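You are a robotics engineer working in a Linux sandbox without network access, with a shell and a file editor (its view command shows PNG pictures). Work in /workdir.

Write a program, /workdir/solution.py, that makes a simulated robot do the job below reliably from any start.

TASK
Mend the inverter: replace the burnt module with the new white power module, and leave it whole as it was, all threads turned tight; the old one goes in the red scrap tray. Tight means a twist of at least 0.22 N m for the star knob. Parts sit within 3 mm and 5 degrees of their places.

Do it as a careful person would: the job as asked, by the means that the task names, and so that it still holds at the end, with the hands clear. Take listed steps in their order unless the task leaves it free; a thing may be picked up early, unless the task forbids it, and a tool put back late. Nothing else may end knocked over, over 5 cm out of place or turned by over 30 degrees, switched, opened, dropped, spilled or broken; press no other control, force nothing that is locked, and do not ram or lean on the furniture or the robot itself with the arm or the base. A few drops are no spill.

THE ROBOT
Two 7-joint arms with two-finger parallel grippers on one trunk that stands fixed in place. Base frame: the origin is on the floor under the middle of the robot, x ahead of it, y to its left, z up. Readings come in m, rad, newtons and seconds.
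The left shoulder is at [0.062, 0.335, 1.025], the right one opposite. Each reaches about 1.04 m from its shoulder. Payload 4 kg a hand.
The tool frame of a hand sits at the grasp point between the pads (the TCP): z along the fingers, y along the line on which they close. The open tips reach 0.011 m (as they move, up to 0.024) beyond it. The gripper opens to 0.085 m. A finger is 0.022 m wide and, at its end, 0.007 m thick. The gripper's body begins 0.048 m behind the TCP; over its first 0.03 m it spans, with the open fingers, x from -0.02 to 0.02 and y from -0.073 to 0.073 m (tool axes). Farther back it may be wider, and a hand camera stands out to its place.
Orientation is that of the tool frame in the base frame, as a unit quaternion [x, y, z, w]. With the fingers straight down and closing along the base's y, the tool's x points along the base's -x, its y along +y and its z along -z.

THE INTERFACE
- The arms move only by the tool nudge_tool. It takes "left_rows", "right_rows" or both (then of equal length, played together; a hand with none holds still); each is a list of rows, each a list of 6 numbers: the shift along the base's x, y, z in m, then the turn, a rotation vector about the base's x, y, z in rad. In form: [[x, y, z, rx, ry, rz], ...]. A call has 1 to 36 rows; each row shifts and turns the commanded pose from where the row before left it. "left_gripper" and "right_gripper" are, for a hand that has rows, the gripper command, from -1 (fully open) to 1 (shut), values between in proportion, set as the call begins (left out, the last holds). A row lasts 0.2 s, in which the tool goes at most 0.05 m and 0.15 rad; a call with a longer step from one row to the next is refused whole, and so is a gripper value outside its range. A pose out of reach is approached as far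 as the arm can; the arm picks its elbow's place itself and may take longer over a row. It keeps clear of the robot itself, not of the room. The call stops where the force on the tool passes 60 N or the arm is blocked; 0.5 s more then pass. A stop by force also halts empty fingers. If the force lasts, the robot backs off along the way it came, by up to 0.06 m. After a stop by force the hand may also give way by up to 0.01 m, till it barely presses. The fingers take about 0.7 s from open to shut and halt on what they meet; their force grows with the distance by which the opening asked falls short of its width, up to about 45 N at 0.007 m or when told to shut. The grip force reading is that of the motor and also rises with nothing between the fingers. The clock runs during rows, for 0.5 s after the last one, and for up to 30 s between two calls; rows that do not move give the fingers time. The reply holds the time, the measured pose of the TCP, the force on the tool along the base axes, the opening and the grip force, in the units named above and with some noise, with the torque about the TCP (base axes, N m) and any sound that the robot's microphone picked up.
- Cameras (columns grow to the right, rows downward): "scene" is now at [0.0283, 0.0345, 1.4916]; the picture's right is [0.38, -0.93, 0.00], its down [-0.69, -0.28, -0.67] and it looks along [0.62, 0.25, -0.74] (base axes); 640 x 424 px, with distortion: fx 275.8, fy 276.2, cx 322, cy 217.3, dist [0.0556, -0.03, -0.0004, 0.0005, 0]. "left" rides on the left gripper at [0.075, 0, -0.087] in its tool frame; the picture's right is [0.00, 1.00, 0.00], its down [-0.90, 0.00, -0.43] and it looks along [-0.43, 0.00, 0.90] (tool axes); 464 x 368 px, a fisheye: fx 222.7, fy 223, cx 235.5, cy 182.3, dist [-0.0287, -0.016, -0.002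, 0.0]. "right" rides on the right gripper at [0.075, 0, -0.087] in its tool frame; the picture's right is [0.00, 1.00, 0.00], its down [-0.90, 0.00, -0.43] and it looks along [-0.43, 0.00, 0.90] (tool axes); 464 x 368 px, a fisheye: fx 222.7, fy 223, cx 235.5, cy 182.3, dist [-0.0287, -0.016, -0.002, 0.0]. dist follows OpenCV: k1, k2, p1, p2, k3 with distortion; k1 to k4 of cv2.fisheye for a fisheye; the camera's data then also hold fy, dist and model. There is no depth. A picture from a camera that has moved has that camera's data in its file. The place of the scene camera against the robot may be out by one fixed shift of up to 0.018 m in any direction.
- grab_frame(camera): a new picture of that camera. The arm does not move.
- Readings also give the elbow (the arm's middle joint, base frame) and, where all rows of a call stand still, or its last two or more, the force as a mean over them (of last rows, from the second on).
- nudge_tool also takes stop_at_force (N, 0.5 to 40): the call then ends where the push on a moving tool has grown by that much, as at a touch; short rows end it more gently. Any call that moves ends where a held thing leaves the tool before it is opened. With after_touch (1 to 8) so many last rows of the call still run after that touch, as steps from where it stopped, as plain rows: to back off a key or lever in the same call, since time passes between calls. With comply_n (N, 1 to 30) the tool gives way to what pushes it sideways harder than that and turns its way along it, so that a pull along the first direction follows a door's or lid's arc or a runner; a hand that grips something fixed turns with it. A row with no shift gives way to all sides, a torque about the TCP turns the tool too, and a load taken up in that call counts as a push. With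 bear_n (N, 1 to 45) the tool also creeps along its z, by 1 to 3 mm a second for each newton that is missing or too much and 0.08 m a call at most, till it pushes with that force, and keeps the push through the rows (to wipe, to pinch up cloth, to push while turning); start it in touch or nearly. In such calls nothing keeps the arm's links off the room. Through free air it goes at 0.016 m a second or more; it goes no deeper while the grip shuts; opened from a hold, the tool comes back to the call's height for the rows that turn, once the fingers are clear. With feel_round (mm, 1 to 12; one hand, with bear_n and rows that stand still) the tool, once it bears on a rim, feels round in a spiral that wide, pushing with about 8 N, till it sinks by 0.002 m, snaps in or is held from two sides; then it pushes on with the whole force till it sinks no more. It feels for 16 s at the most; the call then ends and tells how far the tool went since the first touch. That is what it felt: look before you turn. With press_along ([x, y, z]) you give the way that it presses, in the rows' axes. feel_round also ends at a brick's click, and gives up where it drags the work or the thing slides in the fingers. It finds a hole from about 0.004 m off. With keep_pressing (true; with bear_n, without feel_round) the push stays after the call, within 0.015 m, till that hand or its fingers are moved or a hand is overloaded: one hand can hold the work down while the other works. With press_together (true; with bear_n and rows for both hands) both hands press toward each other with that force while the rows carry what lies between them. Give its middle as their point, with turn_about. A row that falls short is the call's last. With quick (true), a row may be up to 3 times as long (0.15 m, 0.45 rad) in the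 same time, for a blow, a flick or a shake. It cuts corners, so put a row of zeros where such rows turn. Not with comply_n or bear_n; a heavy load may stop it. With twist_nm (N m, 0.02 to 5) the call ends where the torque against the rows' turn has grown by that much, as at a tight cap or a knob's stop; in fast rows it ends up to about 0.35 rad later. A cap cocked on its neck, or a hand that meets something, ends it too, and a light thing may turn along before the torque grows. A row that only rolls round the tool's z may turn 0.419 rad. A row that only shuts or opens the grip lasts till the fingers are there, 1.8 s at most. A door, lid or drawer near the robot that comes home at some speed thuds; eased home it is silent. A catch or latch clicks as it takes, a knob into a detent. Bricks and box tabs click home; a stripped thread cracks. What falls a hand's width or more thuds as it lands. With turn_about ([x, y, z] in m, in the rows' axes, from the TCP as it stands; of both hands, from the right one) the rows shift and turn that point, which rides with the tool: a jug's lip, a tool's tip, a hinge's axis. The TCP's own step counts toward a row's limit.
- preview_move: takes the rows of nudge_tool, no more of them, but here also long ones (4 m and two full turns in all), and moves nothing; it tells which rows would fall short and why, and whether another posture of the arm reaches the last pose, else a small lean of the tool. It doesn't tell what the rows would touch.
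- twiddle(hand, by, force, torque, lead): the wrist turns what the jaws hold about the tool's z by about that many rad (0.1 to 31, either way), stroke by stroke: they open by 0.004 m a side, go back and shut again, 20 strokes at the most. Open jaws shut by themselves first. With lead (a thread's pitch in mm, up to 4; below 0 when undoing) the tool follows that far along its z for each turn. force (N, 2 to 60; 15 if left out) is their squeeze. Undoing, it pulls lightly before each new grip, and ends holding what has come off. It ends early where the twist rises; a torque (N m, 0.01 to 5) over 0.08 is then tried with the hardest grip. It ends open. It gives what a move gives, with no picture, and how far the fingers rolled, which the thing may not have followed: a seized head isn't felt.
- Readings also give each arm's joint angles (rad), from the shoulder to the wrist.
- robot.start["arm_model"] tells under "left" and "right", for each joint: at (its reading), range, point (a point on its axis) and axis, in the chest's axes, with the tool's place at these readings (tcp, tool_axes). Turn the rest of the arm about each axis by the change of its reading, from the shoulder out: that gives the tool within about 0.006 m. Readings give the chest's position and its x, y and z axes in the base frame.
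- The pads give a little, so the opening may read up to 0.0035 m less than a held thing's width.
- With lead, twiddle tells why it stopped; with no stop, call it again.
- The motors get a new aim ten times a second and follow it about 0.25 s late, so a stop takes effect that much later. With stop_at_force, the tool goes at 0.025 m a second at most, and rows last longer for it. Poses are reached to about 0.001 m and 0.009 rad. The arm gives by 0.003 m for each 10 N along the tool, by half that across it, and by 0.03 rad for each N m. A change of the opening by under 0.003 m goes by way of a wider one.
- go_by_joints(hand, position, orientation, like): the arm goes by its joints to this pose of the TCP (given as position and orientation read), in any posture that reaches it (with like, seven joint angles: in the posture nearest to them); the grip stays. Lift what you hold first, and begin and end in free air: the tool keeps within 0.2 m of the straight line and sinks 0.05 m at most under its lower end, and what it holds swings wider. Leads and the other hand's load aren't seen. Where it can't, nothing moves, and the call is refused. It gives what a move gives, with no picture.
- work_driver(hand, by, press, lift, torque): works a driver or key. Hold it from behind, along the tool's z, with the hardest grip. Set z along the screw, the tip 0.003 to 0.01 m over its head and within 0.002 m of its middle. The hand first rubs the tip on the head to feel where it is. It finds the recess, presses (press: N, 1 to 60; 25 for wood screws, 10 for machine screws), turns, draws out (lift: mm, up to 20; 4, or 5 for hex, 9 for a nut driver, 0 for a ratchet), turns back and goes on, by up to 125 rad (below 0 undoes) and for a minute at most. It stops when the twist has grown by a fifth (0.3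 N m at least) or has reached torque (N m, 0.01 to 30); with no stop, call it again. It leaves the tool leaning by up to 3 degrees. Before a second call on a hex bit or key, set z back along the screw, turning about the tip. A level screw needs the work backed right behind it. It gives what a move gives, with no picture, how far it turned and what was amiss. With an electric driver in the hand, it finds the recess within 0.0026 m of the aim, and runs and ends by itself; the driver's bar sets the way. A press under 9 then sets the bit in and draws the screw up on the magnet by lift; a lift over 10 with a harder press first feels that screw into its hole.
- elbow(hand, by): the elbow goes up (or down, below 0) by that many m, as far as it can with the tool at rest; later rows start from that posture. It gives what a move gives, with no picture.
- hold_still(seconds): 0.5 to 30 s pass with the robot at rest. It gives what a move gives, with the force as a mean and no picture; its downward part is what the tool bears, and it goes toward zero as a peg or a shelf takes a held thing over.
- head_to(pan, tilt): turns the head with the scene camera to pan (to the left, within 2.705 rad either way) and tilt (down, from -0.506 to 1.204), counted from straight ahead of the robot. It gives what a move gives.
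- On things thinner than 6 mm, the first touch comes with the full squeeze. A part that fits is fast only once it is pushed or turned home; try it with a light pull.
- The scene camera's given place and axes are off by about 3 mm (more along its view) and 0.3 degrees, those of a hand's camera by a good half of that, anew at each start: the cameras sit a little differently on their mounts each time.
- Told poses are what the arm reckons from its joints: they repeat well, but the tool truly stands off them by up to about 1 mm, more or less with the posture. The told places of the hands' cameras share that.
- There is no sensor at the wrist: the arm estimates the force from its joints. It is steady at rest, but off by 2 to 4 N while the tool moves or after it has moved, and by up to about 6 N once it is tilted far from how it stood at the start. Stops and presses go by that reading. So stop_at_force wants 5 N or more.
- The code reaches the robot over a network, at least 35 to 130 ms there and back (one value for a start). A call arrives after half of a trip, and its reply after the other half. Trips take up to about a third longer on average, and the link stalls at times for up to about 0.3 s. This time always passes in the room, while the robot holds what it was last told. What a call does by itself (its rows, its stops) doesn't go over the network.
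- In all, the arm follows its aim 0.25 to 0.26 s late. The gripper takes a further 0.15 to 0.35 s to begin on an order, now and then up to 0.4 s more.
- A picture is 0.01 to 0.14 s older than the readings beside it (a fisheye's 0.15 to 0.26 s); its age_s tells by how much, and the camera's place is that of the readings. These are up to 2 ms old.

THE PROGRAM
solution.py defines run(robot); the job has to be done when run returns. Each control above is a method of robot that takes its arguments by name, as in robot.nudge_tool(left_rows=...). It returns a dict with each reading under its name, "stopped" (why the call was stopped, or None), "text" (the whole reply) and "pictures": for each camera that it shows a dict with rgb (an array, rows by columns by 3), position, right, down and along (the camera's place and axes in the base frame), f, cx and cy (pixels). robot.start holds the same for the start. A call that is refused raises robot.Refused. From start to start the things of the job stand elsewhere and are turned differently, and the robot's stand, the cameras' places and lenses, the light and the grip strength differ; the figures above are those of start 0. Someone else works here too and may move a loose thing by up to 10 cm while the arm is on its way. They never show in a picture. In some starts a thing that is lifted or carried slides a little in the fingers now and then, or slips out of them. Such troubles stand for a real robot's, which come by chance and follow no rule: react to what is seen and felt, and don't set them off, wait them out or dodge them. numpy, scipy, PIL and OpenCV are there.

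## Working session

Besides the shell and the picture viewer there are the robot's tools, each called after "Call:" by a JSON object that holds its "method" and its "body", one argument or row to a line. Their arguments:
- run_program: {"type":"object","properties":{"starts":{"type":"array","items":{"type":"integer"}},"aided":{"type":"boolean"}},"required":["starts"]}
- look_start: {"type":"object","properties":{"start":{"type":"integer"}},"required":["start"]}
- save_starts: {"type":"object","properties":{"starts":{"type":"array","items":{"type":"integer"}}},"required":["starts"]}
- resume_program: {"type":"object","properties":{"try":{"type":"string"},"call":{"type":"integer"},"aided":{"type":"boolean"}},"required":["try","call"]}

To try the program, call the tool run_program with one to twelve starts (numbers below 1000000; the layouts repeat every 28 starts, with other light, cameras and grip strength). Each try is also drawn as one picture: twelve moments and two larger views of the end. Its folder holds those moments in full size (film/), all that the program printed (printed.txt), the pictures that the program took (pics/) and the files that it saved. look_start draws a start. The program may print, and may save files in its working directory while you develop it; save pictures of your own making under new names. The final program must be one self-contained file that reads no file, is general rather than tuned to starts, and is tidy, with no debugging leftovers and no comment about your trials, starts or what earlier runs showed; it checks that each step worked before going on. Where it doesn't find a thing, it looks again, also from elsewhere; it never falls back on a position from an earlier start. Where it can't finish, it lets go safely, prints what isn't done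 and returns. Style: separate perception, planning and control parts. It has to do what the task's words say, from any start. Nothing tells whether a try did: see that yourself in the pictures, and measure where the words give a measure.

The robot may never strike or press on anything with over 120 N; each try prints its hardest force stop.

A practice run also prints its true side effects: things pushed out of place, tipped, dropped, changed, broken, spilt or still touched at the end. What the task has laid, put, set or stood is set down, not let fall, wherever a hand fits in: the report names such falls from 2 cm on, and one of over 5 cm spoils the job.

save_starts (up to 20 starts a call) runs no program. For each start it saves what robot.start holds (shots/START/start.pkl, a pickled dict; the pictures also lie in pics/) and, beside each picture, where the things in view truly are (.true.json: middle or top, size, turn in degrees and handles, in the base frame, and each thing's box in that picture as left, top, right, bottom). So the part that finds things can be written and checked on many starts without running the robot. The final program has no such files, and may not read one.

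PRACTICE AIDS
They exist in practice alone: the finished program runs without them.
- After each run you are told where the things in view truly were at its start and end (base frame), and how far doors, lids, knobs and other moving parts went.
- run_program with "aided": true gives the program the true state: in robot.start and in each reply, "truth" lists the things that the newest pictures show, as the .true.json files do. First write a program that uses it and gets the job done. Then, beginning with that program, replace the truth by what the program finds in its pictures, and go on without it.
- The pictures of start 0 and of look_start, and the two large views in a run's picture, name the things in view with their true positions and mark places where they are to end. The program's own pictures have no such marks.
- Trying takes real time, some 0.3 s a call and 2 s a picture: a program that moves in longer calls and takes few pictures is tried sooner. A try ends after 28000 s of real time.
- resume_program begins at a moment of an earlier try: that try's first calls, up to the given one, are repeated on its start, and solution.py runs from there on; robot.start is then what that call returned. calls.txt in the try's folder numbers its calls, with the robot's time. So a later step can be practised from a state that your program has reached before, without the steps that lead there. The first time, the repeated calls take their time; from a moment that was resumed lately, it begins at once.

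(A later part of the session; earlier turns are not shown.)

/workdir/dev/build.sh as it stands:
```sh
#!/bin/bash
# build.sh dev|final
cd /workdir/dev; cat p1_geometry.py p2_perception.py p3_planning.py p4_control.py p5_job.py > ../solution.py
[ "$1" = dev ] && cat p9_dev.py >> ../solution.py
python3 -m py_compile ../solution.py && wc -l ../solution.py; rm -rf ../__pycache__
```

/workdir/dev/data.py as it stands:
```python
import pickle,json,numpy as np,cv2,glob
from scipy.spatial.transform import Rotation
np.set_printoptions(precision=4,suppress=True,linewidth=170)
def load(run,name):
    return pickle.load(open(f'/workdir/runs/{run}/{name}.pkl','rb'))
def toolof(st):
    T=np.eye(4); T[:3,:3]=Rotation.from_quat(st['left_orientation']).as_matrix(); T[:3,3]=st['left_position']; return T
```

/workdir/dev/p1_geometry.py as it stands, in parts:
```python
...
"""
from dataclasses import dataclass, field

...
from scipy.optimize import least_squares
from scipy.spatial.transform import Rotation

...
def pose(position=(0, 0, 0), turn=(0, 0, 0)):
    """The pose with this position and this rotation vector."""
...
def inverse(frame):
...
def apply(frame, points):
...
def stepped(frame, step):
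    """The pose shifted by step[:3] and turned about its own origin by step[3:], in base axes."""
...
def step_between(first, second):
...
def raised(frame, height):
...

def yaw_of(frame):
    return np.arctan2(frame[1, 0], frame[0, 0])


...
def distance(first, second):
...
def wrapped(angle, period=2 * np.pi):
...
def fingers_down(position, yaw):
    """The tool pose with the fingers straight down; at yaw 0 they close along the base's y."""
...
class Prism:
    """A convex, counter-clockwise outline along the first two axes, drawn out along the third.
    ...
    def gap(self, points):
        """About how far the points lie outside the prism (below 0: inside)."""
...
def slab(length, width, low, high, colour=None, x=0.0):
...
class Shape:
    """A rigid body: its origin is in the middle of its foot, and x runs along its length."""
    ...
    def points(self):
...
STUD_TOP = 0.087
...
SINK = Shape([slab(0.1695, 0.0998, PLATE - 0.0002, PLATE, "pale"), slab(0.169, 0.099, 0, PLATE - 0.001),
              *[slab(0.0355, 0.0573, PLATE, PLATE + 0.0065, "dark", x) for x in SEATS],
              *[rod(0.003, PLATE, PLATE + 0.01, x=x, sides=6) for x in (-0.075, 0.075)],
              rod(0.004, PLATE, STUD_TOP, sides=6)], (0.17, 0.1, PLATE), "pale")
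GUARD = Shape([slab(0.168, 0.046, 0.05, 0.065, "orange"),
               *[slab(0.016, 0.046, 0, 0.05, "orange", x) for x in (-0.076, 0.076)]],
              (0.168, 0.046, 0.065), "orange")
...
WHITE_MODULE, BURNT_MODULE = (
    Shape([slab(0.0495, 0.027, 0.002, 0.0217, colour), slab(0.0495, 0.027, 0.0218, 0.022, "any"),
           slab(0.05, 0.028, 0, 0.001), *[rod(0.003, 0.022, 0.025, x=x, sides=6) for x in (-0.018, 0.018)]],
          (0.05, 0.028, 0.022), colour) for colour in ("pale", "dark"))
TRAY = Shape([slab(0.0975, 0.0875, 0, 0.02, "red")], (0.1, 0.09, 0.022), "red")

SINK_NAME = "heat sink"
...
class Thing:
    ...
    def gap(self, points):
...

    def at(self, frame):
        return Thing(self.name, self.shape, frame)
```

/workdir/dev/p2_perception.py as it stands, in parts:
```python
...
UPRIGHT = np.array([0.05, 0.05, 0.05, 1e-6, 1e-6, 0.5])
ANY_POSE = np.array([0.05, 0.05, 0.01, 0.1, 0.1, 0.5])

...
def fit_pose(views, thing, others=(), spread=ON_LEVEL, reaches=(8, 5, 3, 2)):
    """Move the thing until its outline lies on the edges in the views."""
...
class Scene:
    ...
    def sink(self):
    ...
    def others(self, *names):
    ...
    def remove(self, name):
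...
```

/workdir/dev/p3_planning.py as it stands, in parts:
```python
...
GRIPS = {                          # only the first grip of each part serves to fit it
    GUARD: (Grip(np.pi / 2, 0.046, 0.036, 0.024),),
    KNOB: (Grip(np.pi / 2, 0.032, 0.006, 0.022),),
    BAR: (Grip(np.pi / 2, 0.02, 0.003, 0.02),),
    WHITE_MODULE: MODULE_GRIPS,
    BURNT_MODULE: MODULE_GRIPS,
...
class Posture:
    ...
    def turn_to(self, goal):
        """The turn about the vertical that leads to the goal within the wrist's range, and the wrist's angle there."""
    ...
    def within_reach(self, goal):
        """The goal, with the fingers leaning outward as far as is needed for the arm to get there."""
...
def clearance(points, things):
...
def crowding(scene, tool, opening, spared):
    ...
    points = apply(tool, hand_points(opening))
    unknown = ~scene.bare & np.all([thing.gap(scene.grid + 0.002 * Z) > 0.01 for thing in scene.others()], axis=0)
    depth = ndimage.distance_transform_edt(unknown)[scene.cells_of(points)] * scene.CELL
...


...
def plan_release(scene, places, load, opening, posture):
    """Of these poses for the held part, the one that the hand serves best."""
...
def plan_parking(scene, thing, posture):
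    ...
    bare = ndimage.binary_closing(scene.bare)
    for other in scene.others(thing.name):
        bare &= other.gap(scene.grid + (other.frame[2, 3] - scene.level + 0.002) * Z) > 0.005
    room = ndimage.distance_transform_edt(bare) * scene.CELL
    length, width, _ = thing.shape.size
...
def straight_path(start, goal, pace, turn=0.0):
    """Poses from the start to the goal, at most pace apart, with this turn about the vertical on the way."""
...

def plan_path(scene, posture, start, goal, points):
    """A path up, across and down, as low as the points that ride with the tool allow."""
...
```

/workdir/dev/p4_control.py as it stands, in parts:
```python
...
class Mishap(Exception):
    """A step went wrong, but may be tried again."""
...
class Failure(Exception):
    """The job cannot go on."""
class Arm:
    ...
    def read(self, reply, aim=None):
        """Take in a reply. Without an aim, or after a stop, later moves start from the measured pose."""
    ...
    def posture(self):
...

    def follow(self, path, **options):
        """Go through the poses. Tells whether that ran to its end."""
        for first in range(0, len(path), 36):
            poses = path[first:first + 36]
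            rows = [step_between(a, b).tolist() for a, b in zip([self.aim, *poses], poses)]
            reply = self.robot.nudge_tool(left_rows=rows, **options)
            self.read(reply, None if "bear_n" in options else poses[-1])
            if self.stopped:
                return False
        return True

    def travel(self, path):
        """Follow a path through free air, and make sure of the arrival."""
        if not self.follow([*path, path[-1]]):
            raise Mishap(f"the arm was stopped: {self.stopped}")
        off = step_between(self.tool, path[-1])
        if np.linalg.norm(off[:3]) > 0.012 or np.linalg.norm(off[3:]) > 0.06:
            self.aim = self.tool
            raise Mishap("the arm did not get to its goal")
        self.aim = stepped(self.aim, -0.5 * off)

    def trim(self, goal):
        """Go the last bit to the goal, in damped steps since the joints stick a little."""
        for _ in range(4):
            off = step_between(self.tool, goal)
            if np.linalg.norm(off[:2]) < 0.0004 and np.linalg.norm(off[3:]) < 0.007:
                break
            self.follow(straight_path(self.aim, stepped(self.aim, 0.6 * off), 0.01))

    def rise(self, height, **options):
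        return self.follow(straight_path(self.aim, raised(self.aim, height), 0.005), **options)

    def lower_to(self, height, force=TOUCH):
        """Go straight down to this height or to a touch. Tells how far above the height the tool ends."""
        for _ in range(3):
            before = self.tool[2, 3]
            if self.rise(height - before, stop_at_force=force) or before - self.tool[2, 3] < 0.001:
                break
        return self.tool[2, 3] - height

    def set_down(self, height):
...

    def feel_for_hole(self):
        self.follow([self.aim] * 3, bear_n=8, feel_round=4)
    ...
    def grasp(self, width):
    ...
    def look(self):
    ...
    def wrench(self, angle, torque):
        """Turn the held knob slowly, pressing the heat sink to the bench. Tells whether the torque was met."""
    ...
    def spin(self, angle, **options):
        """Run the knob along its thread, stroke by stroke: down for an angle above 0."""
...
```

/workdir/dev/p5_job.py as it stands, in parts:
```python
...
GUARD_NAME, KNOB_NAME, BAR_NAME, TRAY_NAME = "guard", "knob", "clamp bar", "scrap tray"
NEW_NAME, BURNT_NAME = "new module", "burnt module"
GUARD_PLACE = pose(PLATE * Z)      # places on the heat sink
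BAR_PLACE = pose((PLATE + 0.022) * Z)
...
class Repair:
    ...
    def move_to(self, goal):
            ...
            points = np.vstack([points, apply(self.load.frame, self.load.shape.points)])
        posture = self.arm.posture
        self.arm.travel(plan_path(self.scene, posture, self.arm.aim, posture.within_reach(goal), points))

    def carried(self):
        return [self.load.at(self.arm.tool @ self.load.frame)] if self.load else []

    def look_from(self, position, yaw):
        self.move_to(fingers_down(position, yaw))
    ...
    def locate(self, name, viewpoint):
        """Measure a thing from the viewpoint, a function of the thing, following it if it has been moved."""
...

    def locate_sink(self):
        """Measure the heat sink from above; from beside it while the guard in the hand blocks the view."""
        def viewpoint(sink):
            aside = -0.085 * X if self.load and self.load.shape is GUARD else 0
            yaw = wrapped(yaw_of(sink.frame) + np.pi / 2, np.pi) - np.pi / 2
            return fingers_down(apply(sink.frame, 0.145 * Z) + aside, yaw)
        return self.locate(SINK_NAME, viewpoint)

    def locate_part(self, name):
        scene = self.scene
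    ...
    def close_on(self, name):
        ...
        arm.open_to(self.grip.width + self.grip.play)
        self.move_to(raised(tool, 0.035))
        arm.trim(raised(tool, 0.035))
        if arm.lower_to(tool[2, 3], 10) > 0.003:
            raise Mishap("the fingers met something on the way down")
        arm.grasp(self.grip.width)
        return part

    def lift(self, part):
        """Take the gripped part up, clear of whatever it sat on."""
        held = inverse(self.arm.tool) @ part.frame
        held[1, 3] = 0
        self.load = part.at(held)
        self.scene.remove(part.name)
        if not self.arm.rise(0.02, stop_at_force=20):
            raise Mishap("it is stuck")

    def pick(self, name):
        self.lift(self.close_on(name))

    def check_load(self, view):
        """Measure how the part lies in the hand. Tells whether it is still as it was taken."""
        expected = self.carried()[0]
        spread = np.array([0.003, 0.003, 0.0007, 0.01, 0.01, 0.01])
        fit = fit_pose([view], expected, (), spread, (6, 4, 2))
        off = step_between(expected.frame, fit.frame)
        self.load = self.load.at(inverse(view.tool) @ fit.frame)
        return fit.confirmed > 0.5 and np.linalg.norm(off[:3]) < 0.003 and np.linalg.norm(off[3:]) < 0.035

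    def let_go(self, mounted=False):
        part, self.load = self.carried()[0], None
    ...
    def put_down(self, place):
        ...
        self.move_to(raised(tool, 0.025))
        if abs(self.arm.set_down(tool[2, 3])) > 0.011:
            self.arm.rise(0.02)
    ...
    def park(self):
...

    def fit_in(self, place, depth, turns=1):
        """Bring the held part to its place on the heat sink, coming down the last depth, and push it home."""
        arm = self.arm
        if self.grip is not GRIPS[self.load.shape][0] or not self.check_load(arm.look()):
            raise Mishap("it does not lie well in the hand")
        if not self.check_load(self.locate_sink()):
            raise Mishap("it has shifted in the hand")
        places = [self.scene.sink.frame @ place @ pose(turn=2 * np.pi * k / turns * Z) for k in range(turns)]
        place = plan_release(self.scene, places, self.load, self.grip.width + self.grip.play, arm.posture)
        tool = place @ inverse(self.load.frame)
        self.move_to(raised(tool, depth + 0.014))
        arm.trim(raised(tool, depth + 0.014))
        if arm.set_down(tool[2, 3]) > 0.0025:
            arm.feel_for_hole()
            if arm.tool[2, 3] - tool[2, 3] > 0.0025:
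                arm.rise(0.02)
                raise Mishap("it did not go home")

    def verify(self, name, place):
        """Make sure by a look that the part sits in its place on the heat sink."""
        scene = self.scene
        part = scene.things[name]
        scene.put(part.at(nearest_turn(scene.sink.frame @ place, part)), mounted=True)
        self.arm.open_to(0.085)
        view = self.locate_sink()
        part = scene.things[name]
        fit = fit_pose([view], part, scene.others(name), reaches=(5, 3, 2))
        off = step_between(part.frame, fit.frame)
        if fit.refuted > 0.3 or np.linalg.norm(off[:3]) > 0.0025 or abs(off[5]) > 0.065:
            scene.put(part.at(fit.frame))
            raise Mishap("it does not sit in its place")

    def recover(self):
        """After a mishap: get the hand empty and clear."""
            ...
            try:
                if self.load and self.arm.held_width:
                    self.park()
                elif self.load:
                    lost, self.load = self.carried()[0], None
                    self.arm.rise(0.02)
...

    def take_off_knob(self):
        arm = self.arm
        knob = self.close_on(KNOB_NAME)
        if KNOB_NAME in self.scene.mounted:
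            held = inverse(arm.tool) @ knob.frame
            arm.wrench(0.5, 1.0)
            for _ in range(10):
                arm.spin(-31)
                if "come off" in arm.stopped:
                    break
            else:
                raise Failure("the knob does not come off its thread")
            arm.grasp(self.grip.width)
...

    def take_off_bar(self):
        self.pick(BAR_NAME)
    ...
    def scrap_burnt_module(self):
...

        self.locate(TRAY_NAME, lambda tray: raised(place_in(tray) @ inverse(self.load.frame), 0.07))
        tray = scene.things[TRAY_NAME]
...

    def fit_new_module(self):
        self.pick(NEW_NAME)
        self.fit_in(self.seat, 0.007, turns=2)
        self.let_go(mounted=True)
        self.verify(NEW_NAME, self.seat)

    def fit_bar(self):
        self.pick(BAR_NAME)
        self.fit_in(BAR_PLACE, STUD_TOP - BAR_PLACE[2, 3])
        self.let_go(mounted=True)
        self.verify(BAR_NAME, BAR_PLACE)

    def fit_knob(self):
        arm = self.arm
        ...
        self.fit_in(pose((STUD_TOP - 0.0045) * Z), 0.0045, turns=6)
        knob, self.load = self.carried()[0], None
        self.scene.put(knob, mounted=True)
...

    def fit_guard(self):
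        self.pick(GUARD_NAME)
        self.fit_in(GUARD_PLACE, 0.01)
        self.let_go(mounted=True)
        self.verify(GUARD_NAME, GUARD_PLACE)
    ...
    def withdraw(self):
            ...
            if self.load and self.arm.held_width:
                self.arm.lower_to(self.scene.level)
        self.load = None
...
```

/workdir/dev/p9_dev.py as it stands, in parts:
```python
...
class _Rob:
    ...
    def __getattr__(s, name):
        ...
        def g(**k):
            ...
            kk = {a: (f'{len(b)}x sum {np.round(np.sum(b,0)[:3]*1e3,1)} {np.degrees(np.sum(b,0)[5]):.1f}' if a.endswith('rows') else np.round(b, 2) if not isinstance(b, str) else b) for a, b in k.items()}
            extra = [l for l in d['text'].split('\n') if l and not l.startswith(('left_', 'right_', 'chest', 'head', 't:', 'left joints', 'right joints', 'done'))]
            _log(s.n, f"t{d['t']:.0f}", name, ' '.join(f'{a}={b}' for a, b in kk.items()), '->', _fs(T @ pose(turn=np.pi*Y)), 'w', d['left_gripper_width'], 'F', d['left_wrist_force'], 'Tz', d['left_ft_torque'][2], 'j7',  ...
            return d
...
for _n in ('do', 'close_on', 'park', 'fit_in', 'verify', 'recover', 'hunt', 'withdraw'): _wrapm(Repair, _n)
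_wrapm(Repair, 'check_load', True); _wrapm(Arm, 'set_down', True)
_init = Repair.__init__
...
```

```bash
cd /workdir && python3 - <<'E'
import re
def sub(path, old, new, count=1):
    s=open(path).read()
    assert s.count(old)>=1, (path, old[:60])
    open(path,'w').write(s.replace(old,new,count))
def between(path, start, end, new):
    s=open(path).read()
    i=s.index(start); j=s.index(end,i) if end else len(s)
    open(path,'w').write(s[:i]+new+s[j:])

sub('dev/p1_geometry.py','import dataclass, field','import dataclass')

# ---- planning
sub('dev/p3_planning.py','''    for other in scene.others(thing.name):
        bare &= other.gap(scene.grid + (other.frame[2, 3] - scene.level + 0.002) * Z) > 0.005
''','''    for other in scene.others(thing.name):
        bare &= other.floor_gap(scene.grid) > 0.005
''')
sub('dev/p3_planning.py','''np.all([thing.gap(scene.grid + 0.002 * Z) > 0.01 for thing in scene.others()], axis=0)''',
 '''np.all([thing.floor_gap(scene.grid) > 0.01 for thing in scene.others()], axis=0)''')
sub('dev/p1_geometry.py','''    def at(self, frame):
        return Thing(''','''    def floor_gap(self, points):
        """About how far the points lie outside the thing as seen from above."""
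        corners = apply(self.frame, np.vstack([prism.corners for prism in self.shape.prisms]))
        sides = ConvexHull(corners[:, :2]).equations
        return np.max(points[..., :2] @ sides[:, :2].T + sides[:, 2], axis=-1)

    def at(self, frame):
        return Thing(''')
sub('dev/p1_geometry.py','from scipy.spatial.transform','from scipy.spatial import ConvexHull\nfrom scipy.spatial.transform')
between('dev/p3_planning.py','def plan_path',None,'''def plan_crossing(scene, posture, start, goal, points):
    """A path up and across to over the goal, as low as the points that ride with the tool allow."""
    turn, _ = posture.turn_to(goal)
    floor = scene.level + (0.075 if np.linalg.norm(step_between(start, goal)[:2]) > 0.03 else 0.01)
    for height in max(start[2, 3], goal[2, 3]) + np.arange(0, 0.2, 0.005):
        ends = [raised(end, height - end[2, 3]) for end in (start, goal)]
        swept = np.vstack([apply(frame, points) for frame in [ends[0], *straight_path(*ends, 0.01, turn)]])
        if swept[:, 2].min() > floor and clearance(swept, scene.others()) > 0.01:
            break
    ends = [posture.within_reach(end) for end in ends]
    return straight_path(start, ends[0], 0.02) + straight_path(*ends, 0.03, turn)
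''')

# ---- control
between('dev/p4_control.py','    def follow(self','    def feel_for_hole','''    def follow(self, path, **options):
        """Go through the poses. Tells whether that ran to its end."""
        for first in range(0, len(path), 36):
            poses = path[first:first + 36]
            rows = [step_between(a, b).tolist() for a, b in zip([self.aim, *poses], poses)]
            reply = self.robot.nudge_tool(left_rows=rows, **options)
            self.read(reply, None if "bear_n" in options else poses[-1])
            if "row's line" in self.stopped and "stop_at_force" in options:
                self.aim = level_with(poses[-1], self.tool)
            if self.stopped:
                return False
        return True

    def travel(self, path, **options):
        """Follow a path through free air. What is off at its end is made good in the next move."""
        if not self.follow([*path, path[-1]], **options):
            raise Mishap("the arm met something on its way")
        off = step_between(self.tool, path[-1])
        if np.linalg.norm(off[:3]) > 0.012 or np.linalg.norm(off[3:]) > 0.06:
            self.aim = self.tool
            raise Mishap("the arm did not get to its goal")
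        self.aim = stepped(self.aim, -0.5 * off)

    def descend(self, goal):
        """Come down to the goal through what should be free air."""
        self.travel(straight_path(level_with(goal, self.aim), goal, 0.005), stop_at_force=15)

    def rise(self, height, **options):
        return self.follow(straight_path(self.aim, raised(self.aim, height), 0.005), **options)

    def lower_to(self, goal, force=TOUCH):
        """Go straight down to the goal or to a firm touch. Tells how far above the goal the tool ends."""
        for _ in range(3):
            before = self.tool[2, 3]
            path = straight_path(level_with(goal, self.aim), goal, 0.004)
            if self.follow(path, stop_at_force=force) or before - self.tool[2, 3] < 0.001:
                break
        return self.tool[2, 3] - goal[2, 3]

    def set_down(self, goal):
        """Lower the held part until it rests. Tells how far above the goal the tool then is."""
        return self.lower_to(raised(goal, -0.012)) - 0.012

''')
sub('dev/p1_geometry.py','''def yaw_of(''','''def level_with(frame, other):
    return raised(frame, other[2, 3] - frame[2, 3])


def yaw_of(''')
sub('dev/p2_perception.py','ANY_POSE =','PLUMB = np.array([1e-6, 1e-6, 0.01, 1e-6, 1e-6, 1e-6])\nANY_POSE =')

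# ---- job
J='dev/p5_job.py'
sub(J,'''        posture = self.arm.posture
        self.arm.travel(plan_path(self.scene, posture, self.arm.aim, posture.within_reach(goal), points))
''','''        posture = self.arm.posture
        goal = posture.within_reach(goal)
        crossing = plan_crossing(self.scene, posture, self.arm.aim, goal, points)
        self.arm.travel(crossing)
        if distance(crossing[-1], goal) > 0.001:
            self.arm.descend(goal)
''')
between(J,'    def locate_sink','    def locate_part','''    def locate_sink(self):
        """Measure the heat sink with the camera right over it; from beside it while the guard is in the hand."""
        def viewpoint(sink):
            above = fingers_down(apply(sink.frame, 0.16 * Z), wrapped(yaw_of(sink.frame) + np.pi / 2, np.pi) - np.pi / 2)
            return above @ pose(-0.085 * Y if self.load and self.load.shape is GUARD else -0.055 * X)
        return self.locate(SINK_NAME, viewpoint)

''')
between(J,'        self.move_to(raised(tool, 0.035))','    def let_go','''        self.move_to(raised(tool, 0.035))
        if arm.lower_to(tool, 10) > 0.003:
            raise Mishap("the fingers met something on the way down")
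        arm.grasp(self.grip.width)
        return part

    def lift(self, part):
        """Note how the gripped part lies in the hand, and take it up, clear of whatever it sat on."""
        held = inverse(self.arm.tool) @ part.frame
        held[1, 3] = 0
        self.load = part.at(held)
        self.scene.remove(part.name)
        if not self.arm.rise(0.02, stop_at_force=20):
            raise Mishap("it is stuck")

    def pick(self, name):
        part = self.close_on(name)
        fit = fit_pose([self.arm.look()], part, self.scene.others(name), IN_PLACE, (4, 2))
        self.lift(part.at(fit.frame) if fit.confirmed > 0.5 else part)

    def allow_for_slide(self, view):
        """Measure how far the held part has slid down between the fingers."""
        expected = self.carried()[0]
        fit = fit_pose([view], expected, (), PLUMB)
        if fit.confirmed < 0.25 or distance(fit.frame, expected.frame) > 0.007:
            raise Mishap("it has shifted in the hand")
        self.load = self.load.at(inverse(view.tool) @ fit.frame)

''')
sub('dev/p2_perception.py','PLUMB =','IN_PLACE = np.array([0.001, 0.001, 1e-6, 1e-6, 1e-6, 0.01])\nPLUMB =')
sub(J,'''        if abs(self.arm.set_down(tool[2, 3])) > 0.011:''','''        if abs(self.arm.set_down(tool)) > 0.0085:''')
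between(J,'    def fit_in','    def verify','''    def fit_in(self, place, depth, turns=1):
        """Bring the held part to its place on the heat sink and down the last depth. Tells whether it went home."""
        arm = self.arm
        if self.grip is not GRIPS[self.load.shape][0]:
            raise Mishap("it needs another grip")
        self.allow_for_slide(self.locate_sink())
        places = [self.scene.sink.frame @ place @ pose(turn=2 * np.pi * k / turns * Z) for k in range(turns)]
        place = plan_release(self.scene, places, self.load, self.grip.width + self.grip.play, arm.posture)
        tool = place @ inverse(self.load.frame)
        self.move_to(raised(tool, depth + 0.016))
        arm.descend(raised(tool, depth + 0.006))
        home = 0.0035
        if arm.set_down(tool) > home:
            arm.feel_for_hole()
        return abs(arm.tool[2, 3] - tool[2, 3]) < home

    def install(self, name, place, depth, turns=1):
        self.pick(name)
        if not self.fit_in(place, depth, turns):
            self.arm.rise(depth + 0.01)
            raise Mishap("it did not go home")
        self.let_go(mounted=True)
        self.verify(name, place)

    def unscrew(self):
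        """Turn the gripped knob off its thread."""
        for _ in range(10):
            self.arm.spin(-31)
            if "come off" in self.arm.stopped:
                return self.arm.grasp(self.grip.width)
        raise Failure("the knob does not come off its thread")

''')
sub(J,'''                if self.load and self.arm.held_width:
                    self.park()
                elif''','''                if self.load and self.arm.held_width:
                    self.arm.rise(0.02)
                    self.park()
                elif''')
between(J,'    def take_off_knob','    def take_off_bar','''    def take_off_knob(self):
        arm = self.arm
        knob = self.close_on(KNOB_NAME)
        if KNOB_NAME in self.scene.mounted:
            held = inverse(arm.tool) @ knob.frame
            arm.wrench(0.5, 1.0)
            self.unscrew()
            knob = knob.at(arm.tool @ held)
        self.lift(knob)
        self.park()

''')
between(J,'    def fit_new_module','        knob, self.load = self.carried()[0], None','''    def fit_new_module(self):
        self.install(NEW_NAME, self.seat, 0.0065, turns=2)

    def fit_bar(self):
        self.install(BAR_NAME, BAR_PLACE, STUD_TOP - BAR_PLACE[2, 3])

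    def fit_knob(self):
        arm = self.arm
        self.pick(KNOB_NAME)
        if not self.fit_in(pose((STUD_TOP - 0.0045) * Z), 0.0045, turns=6):
            self.unscrew()
            raise Mishap("it did not find the thread")
''')
between(J,'    def fit_guard','    def do(','''    def fit_guard(self):
        self.install(GUARD_NAME, GUARD_PLACE, 0.01)

''')
sub(J,'''self.arm.lower_to(self.scene.level)''','''self.arm.lower_to(level_with(self.arm.aim, self.scene.sink.frame))''')
sub('dev/p9_dev.py',"_wrapm(Repair, 'check_load', True)","_wrapm(Repair, 'allow_for_slide', True)")
sub('dev/p9_dev.py',"'done'))]","'done', 'stopped in'))]")
sub('dev/p9_dev.py',"d['stopped'] or '', extra","(d['stopped'] or '').replace('the force on the tool changed by as much as was asked; the commanded pose now lies on the row\\'s line, as far along as the tool got','TOUCH').replace(' (left hand)',''), extra")
E
dev/build.sh dev; grep -n "PIC" runs/015_start7/log.txt | cut -c1-420 | sed -n '9,16p'; grep -E "scrap tray|== do" runs/015_start7/log.txt | cut -c1-200
```

```text
1303 ../solution.py
75:48 PIC white [0.665, 0.371] 0.783 y-90.0 t0; white [0.603, 0.205] 0.74 y-170.0 t0; blue [0.665, 0.335] 0.805 y-90.0 t0; star [0.666, 0.499] 0.74 y7.0 t0; orange [0.546, 0.359] 0.74 y-90.0 t0; burnt [0.665, 0.299] 0.783 y-90.0 t0; finned [0.665, 0.335] 0.74 y-90.0 t0; red [0.72, 0.157] 0.74 y-90.0 t0
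97:65 PIC white [0.665, 0.371] 0.783 y-90.0 t0; white [0.603, 0.205] 0.74 y-170.0 t0; blue [0.586, 0.56] 0.74 y-91.0 t0; star [0.666, 0.499] 0.74 y7.0 t0; orange [0.546, 0.359] 0.74 y-90.0 t0; burnt [0.665, 0.299] 0.783 y-90.0 t0; finned [0.665, 0.335] 0.74 y-90.0 t0; red [0.72, 0.157] 0.74 y-90.0 t0
103:68 PIC white [0.665, 0.371] 0.783 y-90.0 t0; white [0.603, 0.205] 0.74 y-170.0 t0; blue [0.586, 0.56] 0.74 y-91.0 t0; star [0.666, 0.499] 0.74 y7.0 t0; orange [0.546, 0.359] 0.74 y-90.0 t0; burnt [0.665, 0.299] 0.783 y-90.0 t0; finned [0.665, 0.335] 0.74 y-90.0 t0; red [0.72, 0.157] 0.74 y-90.0 t0
116:79 PIC white [0.665, 0.371] 0.783 y-90.0 t0; white [0.603, 0.205] 0.74 y-170.0 t0; blue [0.586, 0.56] 0.74 y-91.0 t0; orange [0.546, 0.359] 0.74 y-90.0 t0; burnt [0.721, 0.155] 0.814 y-90.0 t0; red [0.72, 0.157] 0.74 y-90.0 t0; finned [0.665, 0.335] 0.74 y-90.0 t0
121:81 PIC white [0.665, 0.371] 0.783 y-90.0 t0; white [0.603, 0.205] 0.74 y-170.0 t0; blue [0.586, 0.56] 0.74 y-91.0 t0; orange [0.546, 0.359] 0.74 y-90.0 t0; burnt [0.722, 0.154] 0.909 y-90.0 t0; red [0.72, 0.157] 0.74 y-90.0 t0; finned [0.665, 0.335] 0.74 y-90.0 t0
124:83 PIC white [0.665, 0.371] 0.783 y-90.0 t0; white [0.603, 0.205] 0.74 y-170.0 t0; blue [0.586, 0.56] 0.74 y-91.0 t0; orange [0.546, 0.359] 0.74 y-90.0 t0; burnt [0.722, 0.156] 0.814 y-90.0 t0; red [0.72, 0.157] 0.74 y-90.0 t0; finned [0.665, 0.335] 0.74 y-90.0 t0
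136:91 PIC white [0.665, 0.371] 0.783 y-90.0 t0; white [0.603, 0.205] 0.74 y-170.0 t0; blue [0.586, 0.56] 0.74 y-91.0 t0; star [0.666, 0.499] 0.74 y7.0 t0; orange [0.546, 0.359] 0.74 y-90.0 t0; burnt [0.721, 0.156] 0.744 y-91.0 t0; red [0.721, 0.157] 0.74 y-90.0 t0; finned [0.665, 0.335] 0.74 y-90.0 t0
144:97 PIC white [0.665, 0.371] 0.783 y-90.0 t0; white [0.603, 0.205] 0.76 y-170.0 t0; blue [0.586, 0.56] 0.74 y-91.0 t0; orange [0.546, 0.359] 0.74 y-90.0 t0; burnt [0.721, 0.156] 0.744 y-91.0 t0; red [0.721, 0.157] 0.74 y-90.0 t0; finned [0.665, 0.335] 0.74 y-90.0 t0
== do survey
      search scrap tray [722.5 154.  740. ] yaw -90.0 tilt 0.0 moved [  56.1 -180.    -0.     0.     0.    -0.3] vis 1.00 conf 0.95 ref 0.01 
== do take_off_guard
== do take_off_knob
== do take_off_bar
== do find_burnt_module
== do scrap_burnt_module
      fit_pose scrap tray [723.2 155.8 740. ] yaw -89.9 tilt 0.0 moved [ 0.7  1.7  0.   0.  -0.   2.6] vis 0.67 conf 0.68 ref 0.00 
      search scrap tray [723.2 155.8 740. ] yaw -89.9 tilt 0.0 moved [0.7 1.7 0.  0.  0.  2.5] vis 0.67 conf 0.67 ref 0.00 
      search scrap tray [722.7 155.5 740. ] yaw 89.8 tilt 0.0 moved [   0.1    1.5    0.     0.     0.  3138.9] vis 1.00 conf 0.89 ref 0.00 
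      fit_pose scrap tray [721.  155.9 740. ] yaw -90.6 tilt 0.0 moved [-1.6  0.4  0.   0.   0.  -7.6] vis 0.67 conf 0.73 ref 0.00 
== do fit_new_module
```

```bash
cd /workdir && python3 - <<'E'
s=open('dev/p5_job.py').read()
old="raised(place_in(tray) @ inverse(self.load.frame), 0.07))"
assert old in s
s=s.replace(old,"raised(place_in(tray) @ inverse(self.load.frame) @ pose(-0.05 * X), 0.08))")
open('dev/p5_job.py','w').write(s)
E
dev/build.sh dev
cat > /tmp/a.py <<'E'
exec(open('/workdir/dev/vis.py').read())
ims=[]
for run,n in (('015_start7','p079'),('015_start7','p081')):
    d=load(run,n); v,d=mkview(run,n,d['mount'])
    name,F=d['load']
    t=Thing(name,BURNT_MODULE,v.tool@F); tr=Thing('t',TRAY,pose([.7227,.1555,.74],np.pi/2*Z))
    ims+= [draw(v,[tr],[t],sc=2)]
grid(ims,2,'/tmp/o.png')
E
python3 /tmp/a.py
```

```text
1303 ../solution.py
```

View /tmp/o.png

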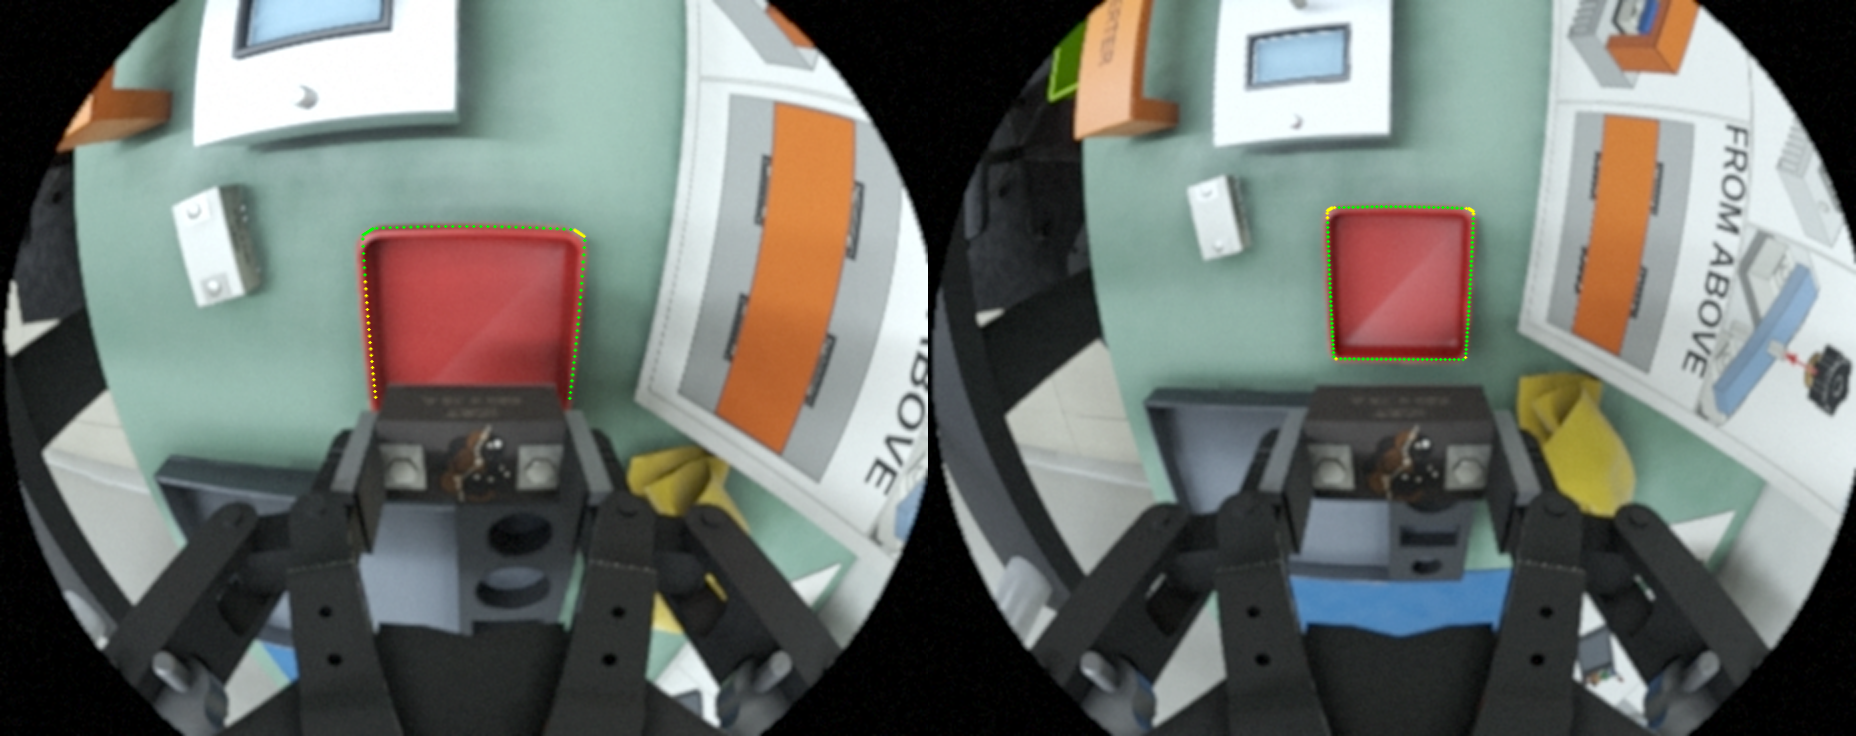

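```bash
cd /workdir && cat > /tmp/a.py <<'E'
exec(open('/workdir/dev/vis.py').read())
def octa(l,w,c,lo,hi,col):
    l/=2;w/=2
    return Prism([(-l+c,-w),(l-c,-w),(l,-w+c),(l,w-c),(l-c,w),(-l+c,w),(-l,w-c),(-l,-w+c)],lo,hi,col)
C={'old':TRAY,'rim':Shape([slab(.0995,.0895,.018,.022,'red'),slab(.092,.082,0,.018,'red')],TRAY.size,'red'),
'rim2':Shape([slab(.099,.089,.018,.022,'red'),slab(.096,.086,0,.018,'red')],TRAY.size,'red'),
'box':Shape([slab(.099,.089,0,.0215,'red')],TRAY.size,'red'),
'box2':Shape([slab(.1,.09,0.004,.021,'red')],TRAY.size,'red'),
'oct':Shape([octa(.0995,.0895,.003,0.002,.0215,'red')],TRAY.size,'red')}
res={k:[] for k in C}
for s in (0,2,3,7,11,26):
    run=f'015_start{s}'
    for f in sorted(glob.glob(f'/workdir/runs/{run}/p*.pkl'))[2:14]:
        n=os.path.basename(f)[:-4]; d=load(run,n)
        if not d['things'] or not np.any(d['mount']): continue
        v,d=mkview(run,n,d['mount'])
        if 'scrap tray' not in d['things']: continue
        o=[Thing('l',BURNT_MODULE,v.tool@d['load'][1])] if d['load'] else []
        o+=[Thing('s',SINK,d['things']['heat sink'])]
        for k,sh in C.items():
            fit=fit_pose([v],Thing('t',sh,d['things']['scrap tray']),o)
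            if fit.visible>.6: res[k].append(fit.confirmed-fit.refuted)
for k in res: print(k,len(res[k]),np.round(np.percentile(res[k],[0,10,50]),2))
E
python3 /tmp/a.py
```

```text
old 26 [0.23 0.32 0.81]
rim 27 [-0.08  0.28  0.76]
rim2 25 [-0.01  0.37  0.88]
box 24 [-0.07  0.33  0.9 ]
box2 25 [-0.08  0.3   0.81]
oct 23 [-0.01  0.33  0.95]
```

```bash
cd /workdir && sed -i 's/TRAY = Shape(\[slab(0.0975, 0.0875, 0, 0.02, "red")\]/TRAY = Shape([slab(0.099, 0.089, 0.001, 0.0215, "red")]/' dev/p1_geometry.py && grep -n "^TRAY" dev/p1_geometry.py && dev/build.sh dev
```

```text
179:TRAY = Shape([slab(0.099, 0.089, 0.001, 0.0215, "red")], (0.1, 0.09, 0.022), "red")
1303 ../solution.py
```

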